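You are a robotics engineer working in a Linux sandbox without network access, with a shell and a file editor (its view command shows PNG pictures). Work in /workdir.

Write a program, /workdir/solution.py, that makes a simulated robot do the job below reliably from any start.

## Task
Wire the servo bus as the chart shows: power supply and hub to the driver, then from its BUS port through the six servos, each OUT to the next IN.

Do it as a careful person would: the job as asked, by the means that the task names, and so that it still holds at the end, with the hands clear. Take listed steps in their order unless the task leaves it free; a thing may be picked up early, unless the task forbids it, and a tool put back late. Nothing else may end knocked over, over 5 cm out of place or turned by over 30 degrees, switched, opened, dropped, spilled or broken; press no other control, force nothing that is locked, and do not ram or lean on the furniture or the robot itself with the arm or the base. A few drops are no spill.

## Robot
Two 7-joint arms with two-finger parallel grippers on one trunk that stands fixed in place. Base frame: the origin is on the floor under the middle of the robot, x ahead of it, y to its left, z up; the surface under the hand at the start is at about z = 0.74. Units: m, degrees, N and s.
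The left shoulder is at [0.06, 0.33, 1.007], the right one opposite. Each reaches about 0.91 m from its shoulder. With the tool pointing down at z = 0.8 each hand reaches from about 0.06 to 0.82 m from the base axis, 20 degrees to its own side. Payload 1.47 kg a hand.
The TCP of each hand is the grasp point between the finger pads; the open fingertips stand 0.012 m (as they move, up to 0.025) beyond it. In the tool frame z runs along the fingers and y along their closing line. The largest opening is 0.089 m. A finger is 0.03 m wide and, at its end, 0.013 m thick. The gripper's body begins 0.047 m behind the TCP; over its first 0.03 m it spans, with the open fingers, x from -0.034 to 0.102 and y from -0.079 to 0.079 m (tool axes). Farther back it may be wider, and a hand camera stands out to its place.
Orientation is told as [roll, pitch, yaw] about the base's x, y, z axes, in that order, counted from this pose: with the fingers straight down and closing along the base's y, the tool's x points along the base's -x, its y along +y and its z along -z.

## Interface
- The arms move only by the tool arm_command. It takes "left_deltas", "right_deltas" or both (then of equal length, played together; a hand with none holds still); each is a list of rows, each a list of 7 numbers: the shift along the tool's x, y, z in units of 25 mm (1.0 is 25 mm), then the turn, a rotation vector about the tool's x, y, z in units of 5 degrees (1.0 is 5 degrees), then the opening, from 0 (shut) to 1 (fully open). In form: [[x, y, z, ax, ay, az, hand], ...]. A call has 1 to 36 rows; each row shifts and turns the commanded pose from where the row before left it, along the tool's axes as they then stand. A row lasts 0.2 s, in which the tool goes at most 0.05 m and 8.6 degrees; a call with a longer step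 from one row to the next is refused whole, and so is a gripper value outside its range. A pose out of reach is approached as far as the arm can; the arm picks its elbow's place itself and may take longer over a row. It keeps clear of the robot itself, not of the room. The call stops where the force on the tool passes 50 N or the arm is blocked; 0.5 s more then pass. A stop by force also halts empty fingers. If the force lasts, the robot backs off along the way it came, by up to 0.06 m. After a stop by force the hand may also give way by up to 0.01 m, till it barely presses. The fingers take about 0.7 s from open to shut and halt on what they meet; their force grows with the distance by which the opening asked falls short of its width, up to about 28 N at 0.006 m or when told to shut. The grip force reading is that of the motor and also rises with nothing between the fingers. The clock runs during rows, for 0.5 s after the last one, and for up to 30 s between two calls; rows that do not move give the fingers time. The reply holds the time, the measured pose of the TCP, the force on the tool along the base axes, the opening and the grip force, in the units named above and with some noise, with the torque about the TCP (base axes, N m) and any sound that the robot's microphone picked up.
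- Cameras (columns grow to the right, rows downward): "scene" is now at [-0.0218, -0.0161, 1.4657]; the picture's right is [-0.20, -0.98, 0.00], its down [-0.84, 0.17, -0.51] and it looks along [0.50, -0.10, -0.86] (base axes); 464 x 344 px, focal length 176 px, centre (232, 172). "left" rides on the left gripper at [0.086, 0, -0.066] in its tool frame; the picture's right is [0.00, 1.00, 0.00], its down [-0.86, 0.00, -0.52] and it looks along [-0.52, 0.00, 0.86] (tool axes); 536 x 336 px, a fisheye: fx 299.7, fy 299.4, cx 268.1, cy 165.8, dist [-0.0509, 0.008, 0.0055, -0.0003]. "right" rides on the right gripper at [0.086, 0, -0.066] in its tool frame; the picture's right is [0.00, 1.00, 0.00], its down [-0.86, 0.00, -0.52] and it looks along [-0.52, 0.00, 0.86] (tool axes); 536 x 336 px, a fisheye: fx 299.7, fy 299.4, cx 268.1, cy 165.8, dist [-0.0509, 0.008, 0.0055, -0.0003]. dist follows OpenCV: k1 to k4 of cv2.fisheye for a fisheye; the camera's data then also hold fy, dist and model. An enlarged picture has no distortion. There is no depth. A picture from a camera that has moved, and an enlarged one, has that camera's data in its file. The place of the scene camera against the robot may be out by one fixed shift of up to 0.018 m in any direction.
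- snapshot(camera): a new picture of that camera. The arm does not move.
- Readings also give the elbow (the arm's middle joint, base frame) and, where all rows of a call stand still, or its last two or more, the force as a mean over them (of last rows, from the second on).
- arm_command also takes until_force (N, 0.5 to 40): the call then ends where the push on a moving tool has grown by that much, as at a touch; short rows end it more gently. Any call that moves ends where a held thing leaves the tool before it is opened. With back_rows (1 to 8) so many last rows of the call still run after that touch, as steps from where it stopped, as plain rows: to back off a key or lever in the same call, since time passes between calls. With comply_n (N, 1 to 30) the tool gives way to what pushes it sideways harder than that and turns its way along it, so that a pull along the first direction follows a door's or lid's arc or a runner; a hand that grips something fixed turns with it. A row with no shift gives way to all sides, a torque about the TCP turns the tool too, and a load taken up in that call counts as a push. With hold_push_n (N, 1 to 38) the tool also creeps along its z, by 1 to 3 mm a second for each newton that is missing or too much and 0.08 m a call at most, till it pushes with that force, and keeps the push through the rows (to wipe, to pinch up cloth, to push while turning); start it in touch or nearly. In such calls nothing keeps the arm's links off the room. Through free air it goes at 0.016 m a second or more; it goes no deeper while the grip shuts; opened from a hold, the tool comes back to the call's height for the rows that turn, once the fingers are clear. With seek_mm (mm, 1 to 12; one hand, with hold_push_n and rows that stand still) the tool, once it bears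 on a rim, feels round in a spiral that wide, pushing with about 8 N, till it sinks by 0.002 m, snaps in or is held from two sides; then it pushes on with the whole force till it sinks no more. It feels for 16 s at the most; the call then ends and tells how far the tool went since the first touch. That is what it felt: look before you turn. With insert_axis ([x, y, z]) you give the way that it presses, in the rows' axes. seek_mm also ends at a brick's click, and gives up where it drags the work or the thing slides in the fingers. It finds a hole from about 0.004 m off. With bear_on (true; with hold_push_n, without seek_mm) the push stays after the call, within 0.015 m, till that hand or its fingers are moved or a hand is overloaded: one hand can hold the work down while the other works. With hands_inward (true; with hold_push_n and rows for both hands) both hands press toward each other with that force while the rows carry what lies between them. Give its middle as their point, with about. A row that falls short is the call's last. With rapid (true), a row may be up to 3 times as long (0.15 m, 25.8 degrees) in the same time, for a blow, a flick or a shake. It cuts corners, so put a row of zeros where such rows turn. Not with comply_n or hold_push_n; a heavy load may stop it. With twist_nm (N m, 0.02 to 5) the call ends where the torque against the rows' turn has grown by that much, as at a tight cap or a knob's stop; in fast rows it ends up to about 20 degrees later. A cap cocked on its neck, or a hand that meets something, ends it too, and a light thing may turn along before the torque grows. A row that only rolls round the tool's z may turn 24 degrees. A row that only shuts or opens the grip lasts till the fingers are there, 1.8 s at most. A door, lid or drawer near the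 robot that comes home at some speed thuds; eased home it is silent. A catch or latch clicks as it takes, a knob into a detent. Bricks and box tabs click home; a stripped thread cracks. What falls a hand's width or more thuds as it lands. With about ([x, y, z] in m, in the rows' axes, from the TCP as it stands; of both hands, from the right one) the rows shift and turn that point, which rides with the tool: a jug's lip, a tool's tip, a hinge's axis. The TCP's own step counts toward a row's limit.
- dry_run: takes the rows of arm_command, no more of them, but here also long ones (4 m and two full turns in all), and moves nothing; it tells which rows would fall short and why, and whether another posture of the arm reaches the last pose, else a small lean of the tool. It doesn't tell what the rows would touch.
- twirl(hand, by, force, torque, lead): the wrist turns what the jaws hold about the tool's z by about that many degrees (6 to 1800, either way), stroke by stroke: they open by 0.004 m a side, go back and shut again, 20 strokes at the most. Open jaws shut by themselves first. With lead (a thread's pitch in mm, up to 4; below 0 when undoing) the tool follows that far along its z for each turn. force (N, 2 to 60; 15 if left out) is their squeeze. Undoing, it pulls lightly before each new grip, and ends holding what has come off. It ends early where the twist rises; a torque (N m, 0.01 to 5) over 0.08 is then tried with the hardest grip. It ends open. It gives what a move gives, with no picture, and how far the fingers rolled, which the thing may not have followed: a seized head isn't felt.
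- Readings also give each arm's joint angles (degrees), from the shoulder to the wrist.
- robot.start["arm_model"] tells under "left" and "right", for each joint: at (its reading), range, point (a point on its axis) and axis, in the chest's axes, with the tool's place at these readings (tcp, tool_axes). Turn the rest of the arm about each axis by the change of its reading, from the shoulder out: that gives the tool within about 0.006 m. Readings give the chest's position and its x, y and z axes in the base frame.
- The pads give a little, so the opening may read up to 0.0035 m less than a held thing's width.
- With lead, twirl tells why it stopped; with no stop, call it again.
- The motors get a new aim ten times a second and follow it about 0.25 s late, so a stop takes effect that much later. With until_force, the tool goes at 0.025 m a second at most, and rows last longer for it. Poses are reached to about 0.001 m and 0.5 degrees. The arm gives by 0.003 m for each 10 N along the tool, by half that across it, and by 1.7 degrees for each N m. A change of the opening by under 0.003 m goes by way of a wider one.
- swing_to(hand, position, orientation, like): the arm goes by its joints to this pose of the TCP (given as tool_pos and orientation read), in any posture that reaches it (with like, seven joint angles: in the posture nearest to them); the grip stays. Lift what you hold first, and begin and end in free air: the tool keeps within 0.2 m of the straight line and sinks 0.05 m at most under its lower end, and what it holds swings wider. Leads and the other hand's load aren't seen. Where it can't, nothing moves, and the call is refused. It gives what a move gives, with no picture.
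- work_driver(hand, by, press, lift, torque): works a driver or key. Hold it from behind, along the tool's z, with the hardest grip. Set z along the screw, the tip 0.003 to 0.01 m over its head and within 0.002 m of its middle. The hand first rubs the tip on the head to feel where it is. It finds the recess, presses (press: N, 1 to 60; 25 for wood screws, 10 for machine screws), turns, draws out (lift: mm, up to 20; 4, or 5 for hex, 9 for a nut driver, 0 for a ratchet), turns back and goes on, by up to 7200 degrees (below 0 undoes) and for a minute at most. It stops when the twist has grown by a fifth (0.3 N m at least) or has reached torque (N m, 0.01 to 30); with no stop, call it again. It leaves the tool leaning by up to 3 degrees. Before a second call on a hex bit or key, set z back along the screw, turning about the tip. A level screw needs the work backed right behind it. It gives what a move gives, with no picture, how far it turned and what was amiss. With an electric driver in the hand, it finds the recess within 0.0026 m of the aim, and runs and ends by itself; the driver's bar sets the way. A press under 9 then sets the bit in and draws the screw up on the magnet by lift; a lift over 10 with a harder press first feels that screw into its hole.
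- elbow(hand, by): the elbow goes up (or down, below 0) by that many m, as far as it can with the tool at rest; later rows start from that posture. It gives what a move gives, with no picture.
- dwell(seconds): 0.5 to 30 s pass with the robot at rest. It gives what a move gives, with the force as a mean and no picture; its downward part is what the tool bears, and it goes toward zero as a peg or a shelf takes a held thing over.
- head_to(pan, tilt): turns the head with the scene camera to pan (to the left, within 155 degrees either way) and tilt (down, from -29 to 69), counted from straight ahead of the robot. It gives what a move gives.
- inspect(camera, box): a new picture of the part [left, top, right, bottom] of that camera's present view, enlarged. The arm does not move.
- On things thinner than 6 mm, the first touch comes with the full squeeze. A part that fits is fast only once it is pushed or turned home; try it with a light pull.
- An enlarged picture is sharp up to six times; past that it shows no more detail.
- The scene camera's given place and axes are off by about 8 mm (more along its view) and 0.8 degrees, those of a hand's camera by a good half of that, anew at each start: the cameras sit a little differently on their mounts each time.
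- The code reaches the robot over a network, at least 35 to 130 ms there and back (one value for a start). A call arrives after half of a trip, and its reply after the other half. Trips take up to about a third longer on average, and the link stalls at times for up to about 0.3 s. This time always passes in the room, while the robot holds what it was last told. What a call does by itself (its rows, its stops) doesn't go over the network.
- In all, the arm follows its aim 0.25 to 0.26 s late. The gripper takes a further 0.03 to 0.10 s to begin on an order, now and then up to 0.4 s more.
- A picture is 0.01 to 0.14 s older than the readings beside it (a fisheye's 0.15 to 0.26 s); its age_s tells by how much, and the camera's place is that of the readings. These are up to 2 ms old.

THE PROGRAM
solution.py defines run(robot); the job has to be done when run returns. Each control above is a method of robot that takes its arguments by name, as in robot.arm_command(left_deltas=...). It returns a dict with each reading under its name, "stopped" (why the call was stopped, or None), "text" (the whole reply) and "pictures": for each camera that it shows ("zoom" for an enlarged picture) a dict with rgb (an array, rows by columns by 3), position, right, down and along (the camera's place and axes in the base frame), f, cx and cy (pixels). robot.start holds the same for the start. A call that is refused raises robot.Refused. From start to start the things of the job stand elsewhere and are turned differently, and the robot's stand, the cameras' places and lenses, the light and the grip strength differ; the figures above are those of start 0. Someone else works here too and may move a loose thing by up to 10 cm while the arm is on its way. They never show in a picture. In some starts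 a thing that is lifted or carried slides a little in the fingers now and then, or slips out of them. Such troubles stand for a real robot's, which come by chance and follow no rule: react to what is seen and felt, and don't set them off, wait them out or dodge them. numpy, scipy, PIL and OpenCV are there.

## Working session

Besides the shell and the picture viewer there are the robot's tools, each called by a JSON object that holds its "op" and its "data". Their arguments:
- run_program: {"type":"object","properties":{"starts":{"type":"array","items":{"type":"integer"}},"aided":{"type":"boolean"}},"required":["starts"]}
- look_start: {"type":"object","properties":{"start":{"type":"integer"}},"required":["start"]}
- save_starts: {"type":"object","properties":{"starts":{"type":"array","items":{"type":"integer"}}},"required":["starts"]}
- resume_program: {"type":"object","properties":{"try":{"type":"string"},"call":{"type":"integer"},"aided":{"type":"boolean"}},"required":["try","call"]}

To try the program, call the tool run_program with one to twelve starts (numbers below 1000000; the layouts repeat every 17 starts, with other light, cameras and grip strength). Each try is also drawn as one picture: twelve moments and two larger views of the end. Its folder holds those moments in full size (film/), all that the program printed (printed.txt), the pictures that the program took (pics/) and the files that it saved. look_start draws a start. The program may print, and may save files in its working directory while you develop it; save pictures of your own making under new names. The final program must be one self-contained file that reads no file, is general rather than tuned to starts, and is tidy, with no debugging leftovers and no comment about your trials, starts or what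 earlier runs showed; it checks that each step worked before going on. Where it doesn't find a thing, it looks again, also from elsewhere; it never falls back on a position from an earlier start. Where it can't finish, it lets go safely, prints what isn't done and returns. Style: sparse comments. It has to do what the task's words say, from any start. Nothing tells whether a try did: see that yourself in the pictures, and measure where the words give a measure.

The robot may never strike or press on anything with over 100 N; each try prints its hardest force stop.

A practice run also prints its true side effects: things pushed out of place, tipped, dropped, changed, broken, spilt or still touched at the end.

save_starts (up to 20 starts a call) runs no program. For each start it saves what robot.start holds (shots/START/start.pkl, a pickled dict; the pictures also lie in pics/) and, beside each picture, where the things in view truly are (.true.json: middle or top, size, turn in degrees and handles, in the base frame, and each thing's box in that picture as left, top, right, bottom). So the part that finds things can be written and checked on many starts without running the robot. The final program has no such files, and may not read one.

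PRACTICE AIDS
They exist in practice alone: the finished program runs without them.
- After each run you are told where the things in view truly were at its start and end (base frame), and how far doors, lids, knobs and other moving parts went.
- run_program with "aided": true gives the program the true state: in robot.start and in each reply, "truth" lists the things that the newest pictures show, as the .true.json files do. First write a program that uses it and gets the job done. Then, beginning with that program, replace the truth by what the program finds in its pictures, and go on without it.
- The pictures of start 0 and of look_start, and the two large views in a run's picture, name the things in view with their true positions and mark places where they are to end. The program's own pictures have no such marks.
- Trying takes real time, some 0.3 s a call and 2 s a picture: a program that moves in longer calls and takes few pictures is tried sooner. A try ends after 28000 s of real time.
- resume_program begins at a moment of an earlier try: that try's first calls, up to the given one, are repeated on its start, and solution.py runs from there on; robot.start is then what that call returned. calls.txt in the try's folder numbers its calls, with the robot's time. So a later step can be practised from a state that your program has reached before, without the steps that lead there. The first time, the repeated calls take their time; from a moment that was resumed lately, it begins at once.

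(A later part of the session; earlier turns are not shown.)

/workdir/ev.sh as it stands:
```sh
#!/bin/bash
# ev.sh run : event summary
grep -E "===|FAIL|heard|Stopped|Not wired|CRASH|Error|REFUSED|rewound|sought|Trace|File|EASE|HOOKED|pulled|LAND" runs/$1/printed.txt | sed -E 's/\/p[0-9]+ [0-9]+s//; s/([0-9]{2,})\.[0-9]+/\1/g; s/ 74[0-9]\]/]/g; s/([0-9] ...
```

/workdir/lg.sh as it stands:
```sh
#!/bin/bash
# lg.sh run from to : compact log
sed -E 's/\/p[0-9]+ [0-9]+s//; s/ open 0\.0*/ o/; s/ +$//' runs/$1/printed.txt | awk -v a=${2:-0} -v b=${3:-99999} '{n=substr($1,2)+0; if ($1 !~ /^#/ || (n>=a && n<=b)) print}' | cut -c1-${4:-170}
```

```bash
cd /workdir; ./lg.sh 034_start159 512 625 210
```

```text
#512 pair [506.8 -136.1] 22 [489.8 -90.14] 22 cost -5.301 len 212 margin 35.3
#512 pair [575.8 -189.1] 24 [595.8 -233.1] 24 cost -6.047 len 208 margin 36.05
#512 pair servo 1 OUT 0 servo 2 IN 0 cost 3.916 len 232 margin 26.08
#512 pair driver BUS 0 servo 1 IN 0 cost 10.5 len 236 margin 19.5
#512 === plug [575.8 -189.1 746.2] 24 -> servo 2 OUT trapped False tries 0
#514 right at [0.5696 -0.1918 0.8391] [0 0.1 23.9] off [0.2 0.2 -1.1] F [0.2 0.02 -0.05] o255
#515 close [576.4 -188.5 746.2] 24 0.9417 fit [0.2748 0.08346 -1.474] [0.04602 -1.027 1.246] 0.9323 covered 0 beside 0.4411
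#516 right at [0.5707 -0.1911 0.8315] [-0.1 0 25.3] off [0.4 0.3 -0.7] F [0.6 -0.4 0.8] o227
#517 right at [0.5708 -0.191 0.7823] [-0.1 0 25.3] off [0.5 0.4 0.1] F [0.2 0.4 -0.4] o227
#518 right at [0.571 -0.1913 0.7672] [-0.1 0 25.3] off [0.7 0.1 -1] F [0.26 0.02 -0.2] o227
#519 right grip 0 -> 13 27.8 F [0.06 -0.06 0.22]
#520 right at [0.6404 -0.1366 0.8165] [0.1 2.9 0.3] off [-0.5 0.8 -0.6] F [-0.4 0.7 -1.1] o133
#521 right at [0.6411 -0.1374 0.7971] [0.1 2.8 0.3] off [0.2 -0 -0] F [0.1 0.12 -0.24] o133
#521 === INJECT half servo 2 OUT 3.2
#522 hold [-6.346 -1.324e-15 22.56] -> [-7.105 -0.5749 22.72] tilt -0.7277 -3.507 0.8507 covered 0
#522 rim [-0 -0.4666 0.2437] 0.8764
#523 right at [0.6471 -0.1368 0.7967] [0.1 2.9 -0.1] off [0.9 0.4 0] F [-0.1 1 0.5] o133
#524 right at [0.6517 -0.137 0.7955] [0.1 3.2 -0.1] off [-1.6 0.1 -1.2] F [-1.36 0.23 -3.45] o133
#524 === left at 5.599
#525 right grip 17.3 -> 17.3 0 F [-0.12 -0.19 -0.16]
#526 right at [0.6537 -0.1372 0.8131] [0.1 3.3 -0.1] off [0.4 -0.1 0.4] F [-0.08 -0.11 0.21] o173
#527 right grip 0 -> 0 22.2 F [0.06 -0.16 -0.05]
#528 right at [0.6384 -0.1371 0.8127] [0.1 2.8 -0.1] off [-0 0 -0.1] F [-0.27 0.19 0.09] open 0
#528 FAIL insert
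#529 right grip 4 -> 4.2 0 F [0.07 -0.07 -0.04]
#530 right at [0.6383 -0.1367 0.8509] [0.1 2.8 -0.1] off [-0.1 0.4 0.7] F [0.29 -0.08 -0.03] o42
#530 === reclaim servo 2 OUT
#532 right at [0.6348 -0.1371 0.8451] [-0.2 0.3 -0.1] off [0.7 0.3 -0.1] F [0.16 0 -0.24] o885
#533 seat servo 2 OUT [10.32 -1.527 2.074] yaw -4.947 tilt -10.87 score 0.8959 rim 0.2281
#533 === reseat servo 2 OUT
#535 right at [0.6451 -0.135 0.8412] [-0.1 0.1 -4.7] off [0.8 0.1 1] F [0.35 0.09 -0.17] o178
#536 right at [0.645 -0.135 0.8321] [-0.1 0.2 -4.7] off [0.7 0.1 -0.1] F [0.1 0.9 0.1] o178
#537 right at [0.6451 -0.1348 0.809] [-0.1 0.1 -4.7] off [0.8 0.3 -0.3] F [0.2 0.4 -0.3] o178
#538 right at [0.6443 -0.1355 0.7948] [-0.1 0.2 -4.7] off [-0 -0.4 -0.5] F [-0.09 -1.35 -0.03] o174
#539 right grip 0 -> 13.1 27.2 F [-0.27 0.02 0.28]
#540 right at [0.6462 -0.1373 0.7953] [-0.1 0.8 -0.1] off [-2.3 0.1 -1.7] F [-5.95 -0.6 0.13] o131
#541 right at [0.6488 -0.1365 0.7946] [-0.3 1.2 0] off [-20.3 0.9 -2.4] F [-0.7 0.5 -1.6] o131 stopped in row 6 (right hand): the force on the tool changed by as much as was asked; the commanded pose now lies o
#541 pushed [0.8953 0.7417 -2.834] of 7
#542 right at [0.6381 -0.1368 0.7962] [0.1 0.3 0] off [0.2 -0.3 1.6] F [-0.29 -0.16 0.02] o128
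#543 hold [-8.668 8.112e-15 22.53] -> [-8.214 -0.1681 23.23] tilt 0.1 -14.13 0.7764 covered 0
#543 rim [-0 -0.07569 -0.9745] 0.4682
#544 right at [0.6459 -0.1382 0.7956] [0.3 1.8 -0.1] off [0.5 -1.1 2.7] F [-1.2 -1.9 3.1] o128
#545 right at [0.649 -0.137 0.7928] [0 2.7 0] off [-18.5 0.1 -0.1] F [-0.2 -0.5 -1.2] o129 stopped in row 8 (right hand): the force on the tool changed by as much as was asked; the commanded pose now lies on th
#545 pushed [-0.3615 0.1813 -0.5669] of 7
#546 right at [0.6405 -0.1376 0.7948] [0.4 2.2 0.1] off [1.1 -0.6 2] F [-0.07 -0.26 0.2] o129
#547 right at [0.6405 -0.1376 0.7946] [0.4 2.2 0.1] off [1 -0.4 1.1] F [-0.12 0.16 -0.13] o129
#548 hold [-8.214 -0.1681 23.23] -> [-9.232 -0.4214 23.14] tilt -12.22 -21.01 0.8041 covered 0
#548 rim [-0 -0.3444 0.3267] 0.4388
#549 right at [0.6354 -0.1378 0.7947] [0 2.7 0] off [0.6 -0.5 0.9] F [0.13 0.25 -0.04] o129
#550 hold [-9.232 -0.4214 23.14] -> [-10 -0.534 23.99] tilt -20.52 -23.23 0.8174 covered 0
#550 rim [-0 -0.4289 0.3916] 0.8647
#551 right at [0.6449 -0.1372 0.7928] [0 2.7 0] off [0.3 -0.3 0.8] F [-0.1 -0.8 0.7] o129
#552 right at [0.6495 -0.1367 0.7909] [-0.4 3.3 0] off [-18 0.3 -1.3] F [-1.6 -0.4 -2] o129 stopped in row 7 (right hand): the force on the tool changed by as much as was asked; the commanded pose now lies on t
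#552 pushed [0.6243 0.2581 -1.497] of 7
#553 sought [651.4 -138.1 788.8] None
#554 right at [0.6416 -0.141 0.7899] [2 2.9 -0.2] off [2.7 -2.9 1.1] F [0.32 0.02 0.68] o129
#555 right at [0.6412 -0.1387 0.7924] [-0.1 2.6 -0.3] off [2.4 -1.6 0.1] F [-0.24 0.08 0.25] o129
#556 hold [-10 -0.534 23.99] -> [-10.75 -0.4919 24.63] tilt -23.33 -36.47 0.8083 covered 0
#556 rim [-0 -0.3187 -0.09708] 0.4183
#557 right at [0.6358 -0.1387 0.7922] [-0.1 2.7 -0.3] off [1.3 -1.1 -0.1] F [-0.12 -0.13 0.44] o129
#558 hold [-10.75 -0.4919 24.63] -> [-12.11 -0.4694 26.01] tilt -36.37 -45.67 0.8936 covered 0
#558 rim [-0 -0.4249 0.3874] 0.8061
#559 right at [0.6465 -0.1374 0.7887] [-0.1 2.7 -0.3] off [0.2 -0.4 0.1] F [-0.5 0.3 1.1] o129
#560 right at [0.6513 -0.1372 0.7884] [-0.4 3.2 -0.2] off [-18.2 -0.1 -0.3] F [-3.3 -1.5 0.9] o129 stopped in row 7 (right hand): the force on the tool changed by as much as was asked; the commanded pose now li
#560 pushed [0.5324 -0.007019 -0.2721] of 7
#561 sought [653.9 -137.6 790.8] stopped in row 3 (right hand): it sank and bears again, or is held from two sides; the commanded pose is now the measured one
#562 right at [0.6428 -0.1382 0.7903] [0.3 9 0.9] off [0.5 -0.6 -0.5] F [-0.02 -0.04 -0.39] o129
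#563 right at [0.6408 -0.1378 0.789] [0.1 3 0] off [0.1 -0.4 0.4] F [-0.02 -0.08 0.2] o129
#564 right at [0.5146 -0.1379 0.8168] [0.2 -0.1 0] off [0.1 -0.5 -0.2] F [-0.1 0.1 0] o129
#565 right at [0.5151 -0.1372 0.7959] [0.3 -0.2 0] off [0.6 0.2 27.1] F [0 0.2 2.1] o129 stopped in row 7 (right hand): the force on the tool changed by as much as was asked; the commanded pose now lies on the 
#566 right grip 16.9 -> 16.8 0.1 F [0.18 0.02 0.43]
#567 right at [0.514 -0.1373 0.8495] [-0.2 0 0] off [-1.1 -0.1 -0.7] F [-0.33 -0.18 -0.1] o168
#567 === reclaim servo 2 OUT
#569 right at [0.6338 -0.1386 0.8425] [0 0.2 0] off [-0.3 -1.2 -2.7] F [0.47 0.06 0.09] o89
#570 seat servo 2 OUT rim 0.8549
#572 right at [0.5243 -0.1678 1.009] [-0.2 16.2 -0.1] off [0.9 -0.7 0.9] F [-0.73 0.06 0.67] o89
#573 pair [549.8 -197.5] 0 [539.8 -138.5] -10 cost 3.137 len 200 margin 21.41
#573 pair [488.8 -90.52] 22 [506.8 -135.5] 24 cost -6.272 len 212 margin 21.41
#573 pair servo 1 OUT 0 servo 2 IN 0 cost 5.09 len 236 margin 24.91
#573 === plug [539.8 -138.5 746.2] -10 -> servo 2 OUT trapped False tries 0
#575 right at [0.5324 -0.1366 0.8406] [0 0.1 -9.8] off [-0.5 0.7 0.4] F [0.21 0.07 -0.39] o256
#576 close [542.8 -138.7 746.2] -6 0.7234 fit [-1.167 -0.02943 1.889] [23.04 2.719 -4.015] 0.7056 covered 0 beside 11.32
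#577 right at [0.5347 -0.1377 0.8324] [0 0.1 -10.3] off [-0 -0.2 0.2] F [-1.4 1.5 0] o199
#578 right at [0.5343 -0.1378 0.7831] [0 0.1 -10.2] off [-0.4 -0.3 -0.9] F [0.7 0.1 -0.3] o195
#579 right at [0.5342 -0.1379 0.7691] [0 0.1 -10.3] off [-0.5 -0.4 -0.9] F [0.23 -0.36 -0.12] o2
#580 right grip 0 -> 12.4 28.5 F [0.07 -0.01 0.29]
#581 right at [0.535 -0.1371 0.7858] [0 0.1 -10.3] off [0.4 0.5 0.1] F [-0.05 0.01 -0.02] o12
#582 hold [-7.091 -1.706e-14 21.79] -> [-6.473 -0.5537 21.75] tilt 1.138 10.07 0.7293 covered 0
#583 right at [0.6361 -0.1379 0.8142] [-0.1 -10 -0.3] off [0.1 -1.1 -0.5] F [0 0.7 0.8] o12
#584 right at [0.6362 -0.1369 0.7943] [-0.1 -10 -0.2] off [0.2 -0.1 -0.4] F [0.31 0.04 -0.13] o12
#585 hold [-6.473 -0.5537 21.75] -> [-6.221 -0.4411 20.98] tilt -0.03373 1.605 0.7415 covered 0
#585 rim [-0 -0.5573 0.1945] 0.306
#586 right at [0.6308 -0.1364 0.7942] [-0.1 -10 -0.2] off [-0.2 0.4 -0.4] F [-0.13 0.26 0.05] o12
#587 hold [-6.221 -0.4411 20.98] -> [-7.189 -0.462 19.71] tilt 1.605 -6.238 0.7599 covered 0.02066
#587 rim [-0 -0.3248 0.2416] 0.8541
#588 right at [0.6435 -0.1371 0.7936] [0 -4 0.2] off [-0.2 0.4 -0.4] F [-0.1 0 -0.9] o12
#589 right at [0.6508 -0.1373 0.7933] [-0.4 -3.4 0.3] off [-15.9 0.1 -0.6] F [-2.6 -0.1 -0.8] o12 stopped in row 9 (right hand): the force on the tool changed by as much as was asked; the commanded pose now lie
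#589 pushed [3.05 0.04829 -0.7085] of 7
#590 sought [650.9 -133 792.8] None
#591 right at [0.6416 -0.1267 0.8002] [2.2 -4 0] off [3.6 6.3 7.4] F [0.36 0.01 2.07] o12
#592 right at [0.6378 -0.1375 0.793] [-0.3 -3.4 0.2] off [0.2 -0.1 -0.8] F [-0.07 -0.37 -0.14] o12
#593 hold [-7.189 -0.462 19.71] -> [-6.126 -0.47 20.96] tilt 0.3635 8.162 0.7489 covered 0
#593 rim [-0 -0.451 0.08964] 0.8057
#594 right at [0.6412 -0.1375 0.7933] [-0.3 -11.4 0.2] off [-0.6 -0 -0.8] F [0.8 -0.2 -1] o12
#595 right at [0.6481 -0.1372 0.7922] [-0.1 -10.9 0.3] off [-17.3 0.3 -1.7] F [-1.8 -0.2 0.7] o12 stopped in row 9 (right hand): the force on the tool changed by as much as was asked; the commanded pose now lie
#595 pushed [1.981 0.4366 -1.933] of 7
#596 sought [648.1 -139.3 793.6] None
#597 right at [0.6406 -0.1402 0.7972] [-1.4 -11.6 0.4] off [4.4 -0.9 3.6] F [0.23 0.07 -0.32] o12
#598 right at [0.6386 -0.1385 0.7966] [-0.6 -11.9 -0.2] off [2.7 -1 2.8] F [-0.25 -0.13 0.48] o12
#599 hold [-6.126 -0.47 20.96] -> [-5.954 0.08628 20.93] tilt -0.3351 -0.1895 0.7636 covered 0
#599 rim [-0 -0.6451 -2.338] 0.1816
#600 right at [0.6333 -0.1386 0.7964] [-0.6 -11.9 -0.2] off [1.6 -0.8 1.8] F [0.15 -0.05 -0.59] o12
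#601 hold [-5.954 0.08628 20.93] -> [-6.016 -0.05392 20.73] tilt -0.1895 -0.297 0.7536 covered 0
#601 rim [-0 -0.3583 0.281] 0.1868
#602 right at [0.6287 -0.1382 0.7959] [-0.6 -11.9 -0.2] off [1.5 -0.1 0.7] F [0.06 0.35 0.22] o12
#603 hold [-6.016 -0.05392 20.73] -> [-5.946 0.006341 20.55] tilt -0.297 -0.1292 0.7358 covered 0
#603 rim [-0 -0.3561 0.1302] 0.4044
#604 right at [0.6427 -0.1372 0.7944] [-0.3 -11.9 0.2] off [1.1 0.5 1.3] F [-0.7 -0.1 0.1] o12
#605 right at [0.6476 -0.1372 0.7931] [-0.6 -11.6 0.3] off [-16.7 0.4 -0.4] F [-1.8 -0.5 0.4] o12 stopped in row 8 (right hand): the force on the tool changed by as much as was asked; the commanded pose now lie
#605 pushed [1.454 0.4814 -0.298] of 7
#606 sought [648 -137.3 792.7] None
#607 right at [0.6411 -0.1378 0.7958] [-0.4 -11.9 0.3] off [4.8 -0.5 3.1] F [-0.27 0 0.04] o12
#608 right at [0.6388 -0.1381 0.7956] [0.1 -12.4 -0.3] off [2.7 -0.3 2.3] F [0.07 0.3 -0.32] o12
#608 FAIL insert
#609 right at [0.5457 -0.1495 0.815] [0.2 -10.5 -0.3] off [2 -0.5 0.3] F [0.1 -0.4 -0.6] o12
#610 right at [0.5452 -0.1493 0.7674] [0.2 -10.5 -0.4] off [1.5 -0.3 0.9] F [-0.05 -0.05 0.24] o12
#611 right grip 16 -> 17.6 3.2 F [-0.01 0.09 0.29]
#612 right grip 21.6 -> 21.8 0 F [-0.15 0.11 -0.01]
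#613 right at [0.5461 -0.1493 0.8504] [0.2 -10.2 0.1] off [2 -0.2 0.2] F [0.13 0.44 0.28] o218
#615 right at [0.5243 -0.1676 1.008] [-0.2 15.9 -0.1] off [0.9 -0.5 -0.3] F [-0.19 -0.07 0.33] o891
#616 pair [488.8 -90.52] 22 [503.8 -139.5] 22 cost 2.16 len 208 margin 27.84
#616 pair [584.8 -196.5] 14 [552.8 -139.5] 26 cost 2.506 len 208 margin 27.49
#616 pair servo 1 OUT 0 servo 2 IN 0 cost 5.598 len 236 margin 24.4
#616 === plug [552.8 -139.5 746.2] 26 -> servo 2 OUT trapped False tries 0
#618 right at [0.5474 -0.1429 0.8409] [0 0.1 25.9] off [0.9 -0.3 0.7] F [0.37 0.15 -0.37] o255
#619 close [554.2 -138.1 746.2] 26 0.8694 fit [-1.21 -0.4849 0.9342] [0.7313 -18.29 1.004] 0.9506 covered 0 beside 1.084
#620 right at [0.5431 -0.1437 0.8323] [0 -12 26.9] off [0.7 0.3 0.1] F [1 0.5 0.4] o229
#621 right at [0.5435 -0.1435 0.7852] [0 -11.9 26.9] off [1.1 0.5 0.4] F [0.4 -0.7 0] o229
#622 right at [0.5426 -0.144 0.7714] [0 -11.9 26.9] off [0.2 -0 0.6] F [-0.07 0.1 0.09] o229
#623 right grip 0 -> 13.4 27.6 F [0.14 -0.23 0.41]
#624 right at [0.6409 -0.1362 0.8197] [0.1 2.8 0.4] off [-0.4 1.2 0.5] F [0 0 -0.3] o134
#625 right at [0.6415 -0.1376 0.7998] [0 2.7 0] off [0.2 -0.2 0.6] F [-0.2 0.27 -0.08] o134
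CRASH
Traceback (most recent call last):
  File "solution.py", line 1851, in run
    _run(rec)
    ~~~~^^^^^
  File "solution.py", line 1742, in run
    job.wire_all()
    ~~~~~~~~~~~~^^
  File "solution.py", line 1724, in wire_all
    self.wire(todo[0])
    ~~~~~~~~~^^^^^^^^^
  File "solution.py", line 1783, in _wire2
    raise _Cap()
<run_path>._Cap
```

```bash
cd /workdir; ./lg.sh 034_start157 100 150 210; ls runs/034_start157 | head -60; ls runs/034_start159 | tail -30
```

```text
#100 left at [0.5732 0.347 1.007] [0 16 0] off [0.2 0.6 0.3] F [-0.32 0.39 0.23] o89
#101 pair [669.2 437.6] 26 [691.2 393.6] 24 cost 12.42 len 280 margin 17.58
#101 pair [542.2 292.6] -8 [476.2 192.6] -60 cost 10.84 len 272 margin 19.16
#101 pair [637.2 140.6] -4 [636.2 92.6] -6 cost -5.143 len 212 margin 35.14
#101 pair [521.2 160.6] -6 [537.2 200.6] -6 cost 8.06 len 208 margin 21.94
#101 === plug [691.2 393.6 746.8] 24 -> driver DC trapped False tries 0
#103 left at [0.685 0.3906 0.8404] [0 -0.1 23.7] off [0.2 -0.2 0.1] F [0.48 0.14 -0.22] o253
#104 close [690.2 394.2 746.8] 24 0.8677 fit [1.096 0.3873 -0.6026] [0.4689 3.61 1.175] 0.7524 covered 0 beside 1.138
#105 left at [0.6852 0.3913 0.8322] [-0.1 -0.2 25.1] off [0.3 -0.3 -0.1] F [0.3 0.1 0.4] o232
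#106 left at [0.6855 0.3909 0.7822] [-0.1 -0.2 25.1] off [0.6 -0.7 -0.1] F [0.1 1.3 -0.5] o232
#107 left at [0.6854 0.3913 0.768] [-0.1 -0.2 25.1] off [0.5 -0.3 -0.3] F [-0.23 0.08 -0.01] o232
#108 left grip 0 -> 13.1 27.8 F [-0.02 -0.34 0.16]
#109 left at [0.6834 0.3915 0.7685] [0 0.1 25.1] off [0.4 -0 0.3] F [-0.17 0.06 0.15] o131
#110 left at [0.6871 0.2731 0.8169] [-0.1 -0.9 -0.2] off [0.7 -1 0.3] F [0.2 -0.4 -0.9] o127
#111 left at [0.6861 0.274 0.7961] [-0.1 -0.9 -0.1] off [-0.3 -0.1 -0.3] F [0.22 0.15 -0.28] o127
#111 === INJECT half driver DC 6.1
#112 hold [-6.492 -7.475e-15 22.15] -> [-7.157 -0.7129 22.79] tilt 0.1051 2.205 0.7449 covered 0
#112 rim [-0 -0.2384 -0.7007] 0.6114
#113 left at [0.6911 0.2752 0.7959] [0 -3.1 -0.1] off [0.2 0.5 -0.2] F [0.4 -0.2 -0.4] o127
#114 left at [0.6981 0.2749 0.7945] [0 -2.9 -0.1] off [-0.5 0.1 -1.6] F [-3.08 0.19 -0.9] o127
#114 === left at 6.832
#115 left grip 16.7 -> 17 0 F [-0.43 0.1 -0.01]
#116 left at [0.6988 0.2746 0.8113] [0 -2.9 -0.1] off [0.2 -0.2 -0.8] F [0.01 -0.1 0.08] o165
#117 left grip 0 -> 0 22.2 F [0.16 -0.07 -0.32]
#118 left at [0.6843 0.2747 0.812] [0 -2.9 -0.1] off [0.6 -0.1 0.2] F [0.02 0.03 0.19] open 0
#118 FAIL insert
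#119 left grip 4 -> 4.1 0.1 F [0.08 0.08 -0.36]
#120 left at [0.6848 0.2751 0.8502] [0 -2.9 -0.1] off [0.9 0.4 -0.1] F [-0.06 0.19 -0.24] o41
#120 === reclaim driver DC
#122 left at [0.6845 0.2745 0.8452] [-0.2 0 -0.1] off [0.3 0.4 -0.1] F [-0.27 -0.04 -0.3] o884
#123 seat driver DC [11.66 -1.764 0.1404] yaw -6.589 tilt -0.7315 score 0.5372 rim 0.41
#125 left at [0.6843 0.2737 0.8454] [0.2 -10.1 0] off [0.1 -0.4 0.1] F [0.38 -0.21 0.15] o884
#126 seat driver DC [12.57 -2.308 -0.6646] yaw -5.735 tilt 3.464 score 0.5646 rim 0.3603
#128 left at [0.6849 0.2743 0.845] [0.1 -20.3 0.1] off [0.7 0.2 -0.3] F [-0.1 -0.23 0.2] o884
#129 seat driver DC [10.29 -2.789 0.5494] yaw -5.752 tilt -2.863 score 0.5241 rim 0.3735
#131 left at [0.573 0.3471 1.008] [0.1 15.9 0.3] off [-0 0.7 0.5] F [-0.43 0.32 0.27] o884
#132 pair [476.2 192.6] -60 [542.2 292.6] -8 cost 2.695 len 272 margin 27.31
#132 pair [537.2 199.6] -8 [521.2 160.6] -6 cost -0.02166 len 208 margin 30.02
#132 pair [637.2 140.6] -2 [636.2 91.6] -6 cost -5.32 len 212 margin 35.32
#134 left at [0.5321 0.4057 1.006] [0.1 15.9 0.3] off [-0.9 -0.7 -1.4] F [-0.34 0.18 0.12] o884
#135 pair [477.2 192.6] -58 [543.2 292.6] -8 cost -3.331 len 284 margin 33.33
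#137 left at [0.5321 0.2264 1.007] [-0.1 16 -0.1] off [-0.9 -0 -0.3] F [-0.27 -0.63 -0.15] o884
#138 pair [543.2 293.6] -4 [477.2 191.6] -58 cost -3.698 len 280 margin 33.7
#138 pair [521.2 159.6] -4 [538.2 199.6] -6 cost 7.606 len 208 margin 22.39
#138 pair [637.2 140.6] -2 [636.2 91.6] -2 cost 2.598 len 212 margin 27.4
#140 left at [0.5322 -0.0131 1.008] [-0.1 16 -0.1] off [-0.8 0.5 0.6] F [-0.21 -0.14 0.28] o884
#141 pair [637.2 93.6] 2 [636.2 139.6] -4 cost -5.65 len 212 margin 35.65
#141 pair [531.2 -167.4] 12 [542.2 -214.4] 12 cost 2.826 len 208 margin 27.17
#141 pair [538.2 200.6] -4 [522.2 161.6] -2 cost -0.5531 len 212 margin 30.55
#141 pair [656.2 -78.4] -34 [628.2 -118.4] -36 cost 2.489 len 212 margin 27.51
#141 pair [639.2 57.6] -12 [629.2 10.6] -12 cost 2.456 len 212 margin 27.54
#142 left at [0.3604 0.4013 1.098] [0.1 0 9.8] off [0.4 1.3 -1.6] F [-0.21 0.5 0.13] o884
#144 right at [0.5342 -0.2519 1.008] [0 15.9 -0.1] off [-0.3 0.8 -0.4] F [0.29 0.24 -0.19] o885
#145 pair [530.2 -167.4] 14 [541.2 -214.4] 14 cost -5.402 len 212 margin 35.4
#145 pair [673.2 -243.4] 28 [650.2 -201.4] 30 cost 2.043 len 212 margin 27.96
#146 right at [0.3607 -0.3998 1.101] [0.1 0 -9.9] off [0.7 0.2 0.6] F [-1.07 -0.49 -0.03] o885
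#148 left at [0.574 0.3465 1.008] [0 16 -0.2] off [1 0.1 0.4] F [0.62 -0.06 -0.36] o884
#149 pair [476.2 192.6] -60 [543.2 292.6] -8 cost 11.25 len 272 margin 18.75
#149 pair [637.2 140.6] -2 [636.2 91.6] -6 cost 2.719 len 212 margin 27.28
#149 pair [538.2 199.6] -8 [521.2 160.6] -6 cost 7.758 len 204 margin 22.24
  File "solution.py", line 1742, in run
    job.wire_all()
    ~~~~~~~~~~~~^^
  File "solution.py", line 1724, in wire_all
    self.wire(todo[0])
    ~~~~~~~~~^^^^^^^^^
  File "solution.py", line 1784, in _wire2
    _wire(self, link)
    ~~~~~^^^^^^^^^^^^
  File "solution.py", line 1701, in wire
    self.step(link, shuffling=move < 12)
    ~~~~~~~~~^^^^^^^^^^^^^^^^^^^^^^^^^^^
  File "solution.py", line 1681, in step
    raise Trouble(f"no lead was found for {link[0]} to {link[1]}")
<run_path>.Trouble: no lead was found for supply OUT to driver DC

Interrupted: no lead was found for supply OUT to driver DC.
  File "solution.py", line 1742, in run
    job.wire_all()
    ~~~~~~~~~~~~^^
  File "solution.py", line 1724, in wire_all
    self.wire(todo[0])
    ~~~~~~~~~^^^^^^^^^
  File "solution.py", line 1784, in _wire2
    _wire(self, link)
    ~~~~~^^^^^^^^^^^^
  File "solution.py", line 1701, in wire
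    self.step(link, shuffling=move < 12)
    ~~~~~~~~~^^^^^^^^^^^^^^^^^^^^^^^^^^^
  File "solution.py", line 1681, in step
    raise Trouble(f"no lead was found for {link[0]} to {link[1]}")
<run_path>.Trouble: no lead was found for supply OUT to driver DC

Interrupted: no lead was found for supply OUT to driver DC.
Not wired: supply OUT to driver DC.
Not wired: hub USB to driver USB.
Not wired: driver BUS to servo 1 IN.
Not wired: servo 1 OUT to servo 2 IN.
Not wired: servo 2 OUT to servo 3 IN.
Not wired: servo 3 OUT to servo 4 IN.
Not wired: servo 4 OUT to servo 5 IN.
Not wired: servo 5 OUT to servo 6 IN.

calls.txt
d0054_board.jpg
d0057_fit.jpg
d0063_fit.jpg
d0070_board.jpg
d0073_fit.jpg
d0079_fit.jpg
d0086_board.jpg
d0089_fit.jpg
d0101_board.jpg
d0104_fit.jpg
d0112_fit.jpg
d0123_driverDCseat.jpg
d0126_driverDCseat.jpg
d0129_driverDCseat.jpg
d0132_board.jpg
d0135_board.jpg
d0138_board.jpg
d0141_board.jpg
d0145_board.jpg
d0149_board.jpg
d0152_board.jpg
d0155_board.jpg
d0158_board.jpg
d0162_board.jpg
d0166_board.jpg
d0169_board.jpg
d0172_board.jpg
d0175_board.jpg
d0179_board.jpg
d0183_board.jpg
d0186_board.jpg
d0189_board.jpg
d0192_board.jpg
d0196_board.jpg
d0200_board.jpg
d0203_board.jpg
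d0206_board.jpg
d0209_board.jpg
d0213_board.jpg
d0219_board.jpg
d0222_board.jpg
d0225_board.jpg
d0231_board.jpg
d0235_board.jpg
d0240_board.jpg
d0243_board.jpg
d0246_board.jpg
d0252_board.jpg
d0256_board.jpg
d0260_board.jpg
d0263_board.jpg
d0266_board.jpg
d0272_board.jpg
d0276_board.jpg
d0280_board.jpg
d0283_board.jpg
d0286_board.jpg
d0292_board.jpg
d0296_board.jpg
d0660_board.jpg
d0670_board.jpg
d0675_fit.jpg
d0682_fit.jpg
d0684_fit.jpg
d0690_fit.jpg
d0696_fit.jpg
d0712_board.jpg
d0715_fit.jpg
d0721_fit.jpg
d0724_fit.jpg
d0732_board.jpg
d0736_supplyOUTseat.jpg
d0739_hubUSBseat.jpg
d0742_driverBUSseat.jpg
d0742_driverDCseat.jpg
d0742_driverUSBseat.jpg
d0745_servo1INseat.jpg
d0745_servo1OUTseat.jpg
d0749_servo2INseat.jpg
d0749_servo2OUTseat.jpg
d0766_servo2INseat.jpg
d0769_servo3INseat.jpg
film
film.png
fits.pkl
log.pkl
pics
printed.txt
solution.py
```

```bash
cd /workdir; python3 mont.py tmp/m.jpg 3 0.9 0 runs/034_start157/d0132_board.jpg runs/034_start157/d0135_board.jpg runs/034_start157/d0123_driverDCseat.jpg runs/034_start157/d0129_driverDCseat.jpg; cat mont.py; ls runs/034_start159/film
```

```text
import sys, cv2, numpy as np
def mont(files, out, cols=2, scale=1.0, rot=False):
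    ims=[cv2.imread(f) if isinstance(f,str) else f for f in files]
    if rot: ims=[i[::-1,::-1].copy() for i in ims]
    ims=[cv2.resize(i,None,fx=scale,fy=scale,interpolation=cv2.INTER_CUBIC) for i in ims]
    h=max(i.shape[0] for i in ims); w=max(i.shape[1] for i in ims)
    rows=(len(ims)+cols-1)//cols
    M=np.zeros((rows*h,cols*w,3),np.uint8)
    for k,i in enumerate(ims):
        M[k//cols*h:k//cols*h+i.shape[0],k%cols*w:k%cols*w+i.shape[1]]=i
    cv2.imwrite(out,M)
if __name__=='__main__':
    mont(sys.argv[5:],sys.argv[1],int(sys.argv[2]),float(sys.argv[3]),int(sys.argv[4]))
00_0s.png
01_46s.png
02_96s.png
03_168s.png
04_270s.png
05_431s.png
06_593s.png
07_784s.png
08_975s.png
09_1211s.png
10_1495s.png
11_1767s.png
```

View /workdir/tmp/m.jpg

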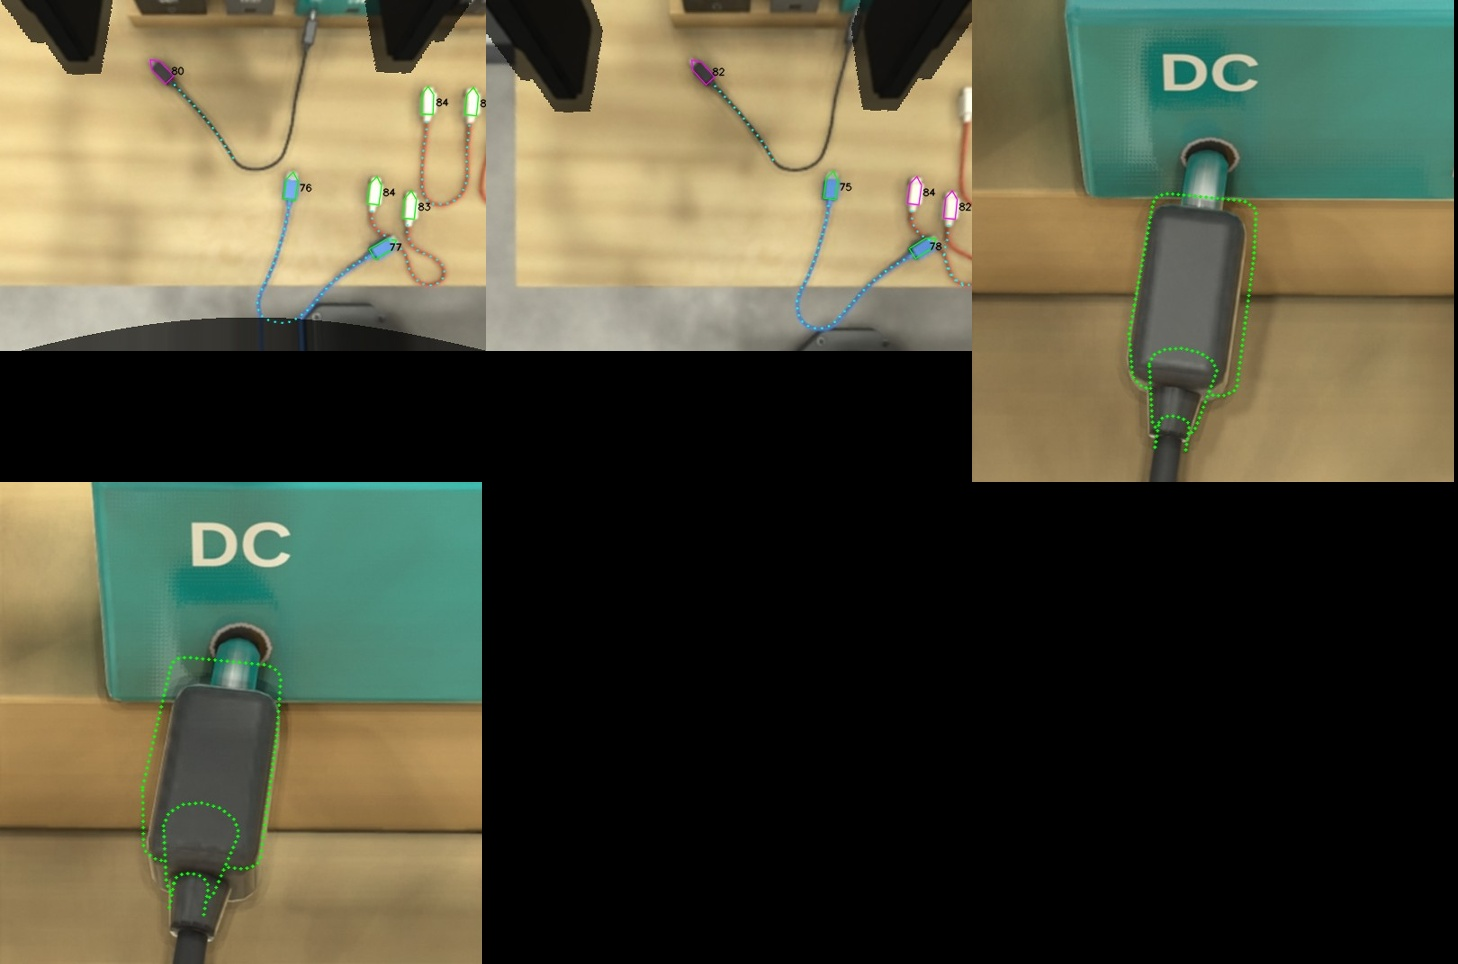

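```bash
cd /workdir; for s in 161 165; do echo "--- $s"; ./ev.sh 034_start$s 120 | grep -v "File\|Traceback" | tail -n +1 | cut -c1-110; done; grep -n "50 N\|passed" runs/034_start161/printed.txt | cut -c1-250
```

```text
--- 161
 RW RW
#56 plug [455 168] 6 -> [331 144]
#70 plug [435 216] -14 -> [343 192]
#86 plug [410 307] -12 -> supply OUT
#95 INJECT half supply OUT 5.7
#98 left at 6.1
#102 FAIL insert
#104 reclaim supply OUT
#110 plug [493 316] -28 -> supply OUT SNAP
#129 plug [418 240] -56 -> driver DC RW
#140 INJECT half driver DC 3.7
#143 left at 5.3
#147 FAIL insert
#149 reclaim driver DC RW
#177 plug [516 174] -20 -> driver DC
#178 tow [516 174] -20 at [494 182] -21 by [-77 42]
#184 plug [506 183] -34 -> driver DC
#185 tow [506 183] -34 at [483 198] -30 by [-67 33]
#194 plug [439 214] -46 -> driver DC SNAP
#216 plug [402 92] 28 -> [319 56]
#232 plug [343 192] -16 -> hub USB
#242 INJECT half hub USB 5.7
#245 left at 6.8
#249 FAIL insert
#251 reclaim hub USB
#257 plug [498 239] -14 -> [331 312] trapped True
#258 tow [498 239] -14 at [361 303] 22 by [-107 -71]
#267 plug [403 238] -4 -> [331 240] trapped True
#268 tow [403 238] -4 at [347 245] -14 by [-72 14]
#277 plug [330 246] -14 -> hub USB SNAP
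#296 plug [327 141] -30 -> driver USB
#308 INJECT full driver USB SNAP
#315 FAIL insert
#317 reclaim driver USB
#320 reseat driver USB
#330 pulled -0.6 stopped in row 9 (right hand): the force on the tool changed by as much as was asked; the com
#337 plug [456 72] 4 -> driver BUS
#346 INJECT half driver BUS 3.3
#349 left at 3.7
#353 FAIL insert
#355 reclaim driver BUS
#358 reseat driver BUS
#367 reclaim driver BUS
#374 plug [500 82] -22 -> driver BUS SNAP
#397 plug [474 23] -28 -> servo 1 IN
#406 INJECT full servo 1 IN SNAP
#413 FAIL insert
#415 reclaim servo 1 IN
#418 reseat servo 1 IN
#428 pulled 0.1 stopped in row 6 (right hand): the force on the tool changed by as much as was asked; the comm
#434 plug [334 57] -28 -> [319 -41]
#448 plug [319 65] 30 -> servo 1 OUT
#458 INJECT half servo 1 OUT 2.6
#461 left at 4.2
#465 FAIL insert
#467 reclaim servo 1 OUT
#470 reseat servo 1 OUT
#477 reclaim servo 1 OUT
#480 reseat servo 1 OUT
#486 reclaim servo 1 OUT
#489 reseat servo 1 OUT
#495 reclaim servo 1 OUT
#498 reseat servo 1 OUT
#504 reclaim servo 1 OUT
#507 reseat servo 1 OUT
#516 reclaim servo 1 OUT
#522 plug [500 -5.0] -26 -> [475 -144] trapped True
#523 tow [500 -5.0] -26 at [455 21] -48 by [-73 -7]
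#531 plug [490 -11] -34 -> [475 -132] trapped True
#532 tow [490 -11] -34 at [437 37] -34 by [-51 -1]
#542 plug [490 -5.0] -30 -> [475 -132] trapped True tries 1
#543 tow [490 -5.0] -30 at [446 25] -40 by [-51 -7]
#552 plug [437 -11] -32 -> servo 1 OUT SNAP
#570 plug [340 -50] -114 -> servo 2 IN
#577 LAND -0.0
#586 INJECT half servo 2 IN 4.7
#589 left at 5.1
#593 FAIL insert
#595 reclaim servo 2 IN
#598 reseat servo 2 IN
#619 sought [506 -59 798] stopped in row 3 (left hand): it sank and bears again, or is held from two sides; th
#625 sought [508 -59 799] stopped in row 3 (left hand): it sank and bears again, or is held from two sides; th
#632 plug [349 -73] 18 -> servo 2 OUT
#642 INJECT half servo 2 OUT 4.9
#645 left at 5.5
#649 FAIL insert
#651 reclaim servo 2 OUT
#657 plug [501 -88] -14 -> [439 -99] trapped True
#658 tow [501 -88] -14 at [462 -79] -16 by [-98 1]
#667 plug [402 -89] -16 -> servo 2 OUT SNAP
#687 plug [465 -162] -36 -> servo 3 IN
#696 INJECT half servo 3 IN 2.6
#699 left at 4.3
#703 FAIL insert
#705 reclaim servo 3 IN
#708 reseat servo 3 IN
#729 sought [501 -147 788] None
#737 sought [502 -147 788] stopped in row 3 (left hand): it sank and bears again, or is held from two sides; t
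#743 reclaim servo 3 IN
#750 plug [382 -179] -34 -> servo 3 IN
#757 LAND -0.0 SNAP
#791 reseat servo 1 IN
#801 pulled 1.0 stopped in row 6 (right hand): the force on the tool changed by as much as was asked; the comm
#810 reseat servo 2 IN
#820 pulled 0.4 stopped in row 10 (left hand): the force on the tool changed by as much as was asked; the comm
#830 END [driver BUS driver DC driver USB hub USB servo 1 IN servo 1 OUT servo 2 IN servo 2 OUT servo 3 IN sup
CRASH
--- 165
 RW
#42 REFUSED swing_to it found no way there; nothing moved RW
#57 plug [522 83] 30 -> [489 -13]
#71 plug [502 4.4] -14 -> [489 -13]
#85 plug [496 122] 34 -> [489 34]
#99 plug [423 153] -2 -> driver DC
#108 INJECT half driver DC 5.1
#111 left at 6.2
#115 FAIL insert
#117 reclaim driver DC
#143 plug [566 111] 6 -> driver DC
#144 tow [566 111] 6 at [541 109] 2.3 by [-77 19]
#150 plug [556 109] 12 -> driver DC SNAP
#171 plug [451 215] 64 -> supply OUT
#180 INJECT half supply OUT 6
#183 left at 6.8
#187 FAIL insert
#189 reclaim supply OUT
#195 plug [555 243] 28 -> supply OUT SNAP
#216 plug [419 104] 4 -> hub USB
#228 INJECT half hub USB 4.2
#231 left at 5.0
#235 FAIL insert
#237 reclaim hub USB
#240 reseat hub USB
#249 reclaim hub USB
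#253 reseat hub USB
#263 pulled 0.6 stopped in row 9 (right hand): the held thing left the tool; the commanded pose is now the mea
#270 plug [439 44] -66 -> driver USB
#282 INJECT full driver USB SNAP
#289 FAIL insert
#291 reclaim driver USB
#295 reseat driver USB
#304 pulled 0.0 stopped in row 8 (left hand): the force on the tool changed by as much as was asked; the comma
#310 plug [499 39] -18 -> driver BUS
#319 INJECT half driver BUS 3.8
#322 left at 4.3
#326 FAIL insert
#328 reclaim driver BUS
#331 reseat driver BUS SNAP
#350 sought [559 45 800] stopped in row 3 (right hand): it sank and bears again, or is held from two sides; th
#356 plug [528 -16] -18 -> servo 1 IN
#365 INJECT full servo 1 IN SNAP
#372 FAIL insert
#374 reclaim servo 1 IN
#377 reseat servo 1 IN
#387 pulled 0.6 stopped in row 9 (left hand): the force on the tool changed by as much as was asked; the comma
#394 plug [513 -97] 4 -> servo 1 OUT
#403 INJECT half servo 1 OUT 4.3
#406 left at 5.2
#410 FAIL insert
#412 reclaim servo 1 OUT
#415 reseat servo 1 OUT SNAP
#436 sought [556 -48 800] stopped in row 3 (left hand): it sank and bears again, or is held from two sides; th
#443 plug [523 -139] -36 -> servo 2 IN
#452 INJECT full servo 2 IN SNAP
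#459 FAIL insert
#461 reclaim servo 2 IN
#464 reseat servo 2 IN
#474 pulled -1.1 stopped in row 2 (left hand): the force on the tool changed by as much as was asked; the comm
#481 plug [532 -192] 2 -> servo 2 OUT
#490 INJECT half servo 2 OUT 4.3
#493 left at 4.9
#497 FAIL insert
#499 reclaim servo 2 OUT
#502 reseat servo 2 OUT
#509 reclaim servo 2 OUT
#513 reseat servo 2 OUT
#520 reclaim servo 2 OUT
#524 reseat servo 2 OUT
#539 reclaim servo 2 OUT
#546 plug [437 -123] 28 -> servo 2 OUT SNAP
#560 sought [559 -138 801] stopped in row 3 (left hand): it sank and bears again, or is held from two sides; t
#567 plug [550 -204] -24 -> servo 3 IN
#577 INJECT half servo 3 IN 4.8
#580 left at 5.5
#584 FAIL insert
#586 reclaim servo 3 IN
#589 reseat servo 3 IN
#598 reclaim servo 3 IN
#602 reseat servo 3 IN
#611 reclaim servo 3 IN
#615 reseat servo 3 IN
#624 reclaim servo 3 IN
#628 reseat servo 3 IN
#637 reclaim servo 3 IN
#641 reseat servo 3 IN
#650 reclaim servo 3 IN
#654 reseat servo 3 IN
#663 reclaim servo 3 IN
#667 reseat servo 3 IN
#676 reclaim servo 3 IN
#680 reseat servo 3 IN
#689 reclaim servo 3 IN
#693 reseat servo 3 IN
#702 reclaim servo 3 IN
#706 reseat servo 3 IN
#715 reclaim servo 3 IN
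#719 reseat servo 3 IN
#728 reclaim servo 3 IN
#732 reseat servo 3 IN
#745 plug [564 -196] -14 -> servo 3 IN
#746 tow [564 -196] -14 at [541 -189] 2.0 by [-75 11]
#755 plug [555 -189] -4 -> servo 3 IN SNAP
#770 sought [554 -198 799] stopped in row 3 (left hand): it sank and bears again, or is held from two sides; t
#784 reseat hub USB SNAP
#813 END [driver BUS driver DC driver USB hub USB servo 1 IN servo 1 OUT servo 2 IN servo 2 OUT servo 3 IN sup
CRASH
326:#270/p52 910s left at [0.3413 0.2471 0.7658] [0 -0.1 -14] off [0.5 -0.4 2.4] F [-0.3 0.4 0.2] open 0.016 stopped in row 15 (left hand): the force on the tool passed its limit at 50 N (the readings are from after the stop); the commanded pose is n
```

```bash
cd /workdir; ./lg.sh 034_start161 257 277 330 | grep -v pair; tail -c 600 runs/034_start161/calls.txt; grep -l "limit at" runs/0[23]*/printed.txt; grep -h "limit at" runs/0[23]*/printed.txt | cut -c1-200
```

```text
#257 === plug [498.6 239.5 746.4] -14 -> [331.6 312.5 746.4] trapped True tries 0
#258 === tow [498.6 239.5 746.4] -14 at [361.7 303.7 746.4] 22.5 by [-107 -71]
#259 left at [0.3567 0.3001 0.8149] [0.1 0 22.5] off [1.5 -0.9 -0.5] F [0.42 0.04 -0.16] o163
#260 left at [0.3555 0.3005 0.7652] [0.1 0 22.5] off [0.3 -0.5 1.8] F [-2.15 1.93 8.22] o163 stopped in row 15 (left hand): the force on the tool changed by as much as was asked; the commanded pose now lies on the row's line, as far along as the tool got
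#261 left grip 0 -> 2.3 28.3 F [0.03 -0.03 0.33]
#262 left at [0.2495 0.2317 0.7691] [0 0 22.5] off [1.3 1.7 0.7] F [0.17 -0.22 -0.1] o23
#263 left grip 14 -> 13.6 0.1 F [0.14 0.27 -0.07]
#264 left at [0.2489 0.2308 0.8497] [0 0 22.6] off [0.3 0.3 -0.7] F [0.06 -0.16 0.1] o136
#266 left at [0.3722 0.1896 1.01] [-0.2 15.7 0.2] off [-1.1 3 2.3] F [-0.13 -0.17 0.27] o89
#267 === plug [403.6 238.5 746.4] -4 -> [331.6 240.5 746.4] trapped True tries 0
#268 === tow [403.6 238.5 746.4] -4 at [347.6 245.8 746.4] -14 by [-72 14]
#269 left at [0.3407 0.2479 0.8162] [0 0.3 -14] off [-0.1 0.4 0.8] F [0.31 -0.35 -0.58] o16
#270 left at [0.3413 0.2471 0.7658] [0 -0.1 -14] off [0.5 -0.4 2.4] F [-0.3 0.4 0.2] o16 stopped in row 15 (left hand): the force on the tool passed its limit at 50 N (the readings are from after the stop); the commanded pose is now the measured one
#271 left grip 0 -> 2.7 28.2 F [-0.02 0.02 0.03]
#272 left at [0.2683 0.2613 0.7683] [0 -0.2 -14] off [-0.5 -0.2 -0.1] F [-0.13 -0.11 -0.12] o27
#273 left grip 14 -> 13.3 0 F [-0.06 0.22 -0.08]
#274 left at [0.2679 0.2614 0.8497] [0 -0.2 -14] off [-0.8 -0 -0.7] F [0.48 0.19 -0.16] o133
#276 left at [0.3728 0.1845 1.006] [0 15.9 0.1] off [-0.5 -2.1 -1] F [-0.04 0.1 0.31] o887
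#277 === plug [330.6 246.5 746.4] -14 -> hub USB trapped False tries 0
CRASH
Traceback (most recent call last):
  File "solution.py", line 1851, in run
    _run(rec)
    ~~~~^^^^^
  File "solution.py", line 1742, in run
    job.wire_all()
    ~~~~~~~~~~~~^^
  File "solution.py", line 1724, in wire_all
    self.wire(todo[0])
    ~~~~~~~~~^^^^^^^^^
  File "solution.py", line 1783, in _wire2
    raise _Cap()
<run_path>._Cap


ct
808 1801.8 s dry_run
809 1803.9 s arm_command
810 1804.0 s inspect
811 1808.4 s arm_command
812 1808.6 s dry_run
813 1812.4 s arm_command
814 1813.4 s arm_command
815 1815.1 s arm_command
816 1817.5 s arm_command
817 1818.7 s arm_command
818 1820.3 s arm_command
819 1822.3 s arm_command
820 1824.9 s arm_command
821 1826.1 s arm_command
822 1827.3 s arm_command
823 1830.6 s arm_command
824 1834.4 s arm_command
825 1834.5 s dry_run
826 1838.4 s arm_command
827 1838.5 s inspect
828 1839.5 s dry_run
829 1841.5 s arm_command
830 1841.6 s inspect
831 1846.4 s arm_command
832 1847.6 s arm_command
runs/025_start0/printed.txt
runs/034_start161/printed.txt
#100/p23 265s right at [0.4133 -0.3818 0.7755] [0 0 -0.8] off [0.3 0.2 7.2] F [-0.2 0.7 0.1] open 0.0177 stopped in row 3 (right hand): the force on the tool passed its limit at 50 N (the readings are
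#270/p52 910s left at [0.3413 0.2471 0.7658] [0 -0.1 -14] off [0.5 -0.4 2.4] F [-0.3 0.4 0.2] open 0.016 stopped in row 15 (left hand): the force on the tool passed its limit at 50 N (the readings are
```

```bash
cd /workdir; ./lg.sh 034_start165 584 612 200 | grep -v pair; python3 mont.py tmp/m.jpg 3 0.9 0 runs/034_start161/d0267_board.jpg runs/034_start161/d0277_board.jpg runs/034_start165/d0589_*seat.jpg runs/034_start165/d0602_*seat.jpg runs/034_start159/d0749_servo2OUTseat.jpg runs/034_start159/d0732_board.jpg
```

```text
#584 right at [0.5351 -0.1973 0.8138] [0.1 0.8 -0.1] off [-0.2 -0.2 0.1] F [0.04 -0.2 -0.03] open 0
#584 FAIL insert
#585 right grip 4 -> 4 0 F [-0.15 0.08 0.16]
#586 right at [0.5345 -0.1963 0.8508] [0.1 0.8 -0.1] off [-0.8 0.8 0.4] F [0.1 -0.33 0.08] o4
#586 === reclaim servo 3 IN
#588 right at [0.5328 -0.1968 0.8456] [-0.1 -0.2 -0.1] off [-0.6 0.2 0.2] F [0.08 0.09 -0.25] o886
#589 seat servo 3 IN [12.26 -3.053 0.3993] yaw -10.12 tilt -2.08 score 0.7849 rim 0.2417
#589 === reseat servo 3 IN
#590 right at [0.3592 -0.4 1.1] [0.1 -0.2 -10.2] off [-0.8 0 0.3] F [-0.68 0.12 0.39] o886
#592 left at [0.5369 -0.1913 0.8404] [0.1 -7.9 -10.2] off [0 0.2 0] F [0.32 -0.43 0.34] o17
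#593 left at [0.5361 -0.1913 0.8324] [0.1 -7.9 -10.2] off [-0.8 0.2 0] F [-0.7 0.6 0.8] o17
#594 left at [0.5367 -0.1913 0.8125] [0.2 -7.9 -10.2] off [-0.2 0.2 -0.5] F [0.9 0.7 -0.8] o17
#595 left at [0.5371 -0.1915 0.7975] [0.1 -7.9 -10.2] off [0.2 0 -1.5] F [-0.02 -0.07 -0.23] o17
#596 left grip 0 -> 0 22.4 F [0.12 0.06 0.22]
#597 left grip 6 -> 6 0.1 F [0.33 -0.12 0.11]
#598 left at [0.5373 -0.1915 0.8501] [0.1 -7.9 -10.2] off [0.3 0 -0.3] F [0.13 -0.04 0.04] o6
#598 === reclaim servo 3 IN
#599 left at [0.3596 0.3999 1.098] [-0.1 0.1 10] off [-0.4 -0.1 -1.6] F [-0.27 0.06 0.28] o6
#601 right at [0.5333 -0.1971 0.8453] [-0.2 0 0] off [-0.1 -0.1 -0.1] F [0.44 0.2 -0.52] o885
#602 seat servo 3 IN [11.97 -2.921 0.4008] yaw -10.01 tilt -2.088 score 0.7818 rim 0.2387
#602 === reseat servo 3 IN
#603 right at [0.3604 -0.4009 1.101] [-0.1 0.3 -9.7] off [0.4 -0.9 0.6] F [-0.64 -0.36 0.46] o885
#605 left at [0.5383 -0.1918 0.8403] [-0.1 -8.1 -10] off [1.1 -0.1 -0.1] F [0 -0.44 0.38] o182
#606 left at [0.5378 -0.1911 0.8328] [0 -8.1 -10] off [0.6 0.6 0.4] F [0 0.2 0] o182
#607 left at [0.5373 -0.1921 0.8131] [0 -8.1 -10] off [0.1 -0.4 0.1] F [0.6 0.2 -0.1] o182
#608 left at [0.5362 -0.1917 0.7995] [0 -8.1 -10] off [-1 -0 0.5] F [0.05 0.05 -0.41] o182
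#609 left grip 0 -> 0 22.5 F [0.01 0.1 -0.2]
#610 left grip 6 -> 6.2 0 F [0.02 -0.02 0.13]
#611 left at [0.5366 -0.1923 0.8503] [0 -8.1 -10] off [-0.3 -0.6 -0.1] F [0.33 0.35 0] o62
#611 === reclaim servo 3 IN
#612 left at [0.3606 0.4009 1.1] [0 -0.1 9.8] off [0.6 0.9 0.3] F [-0.25 0.53 0.2] o62
CRASH
Traceback (most recent call last):
  File "solution.py", line 1851, in run
    _run(rec)
    ~~~~^^^^^
  File "solution.py", line 1742, in run
    job.wire_all()
    ~~~~~~~~~~~~^^
  File "solution.py", line 1724, in wire_all
    self.wire(todo[0])
    ~~~~~~~~~^^^^^^^^^
  File "solution.py", line 1783, in _wire2
    raise _Cap()
<run_path>._Cap
```

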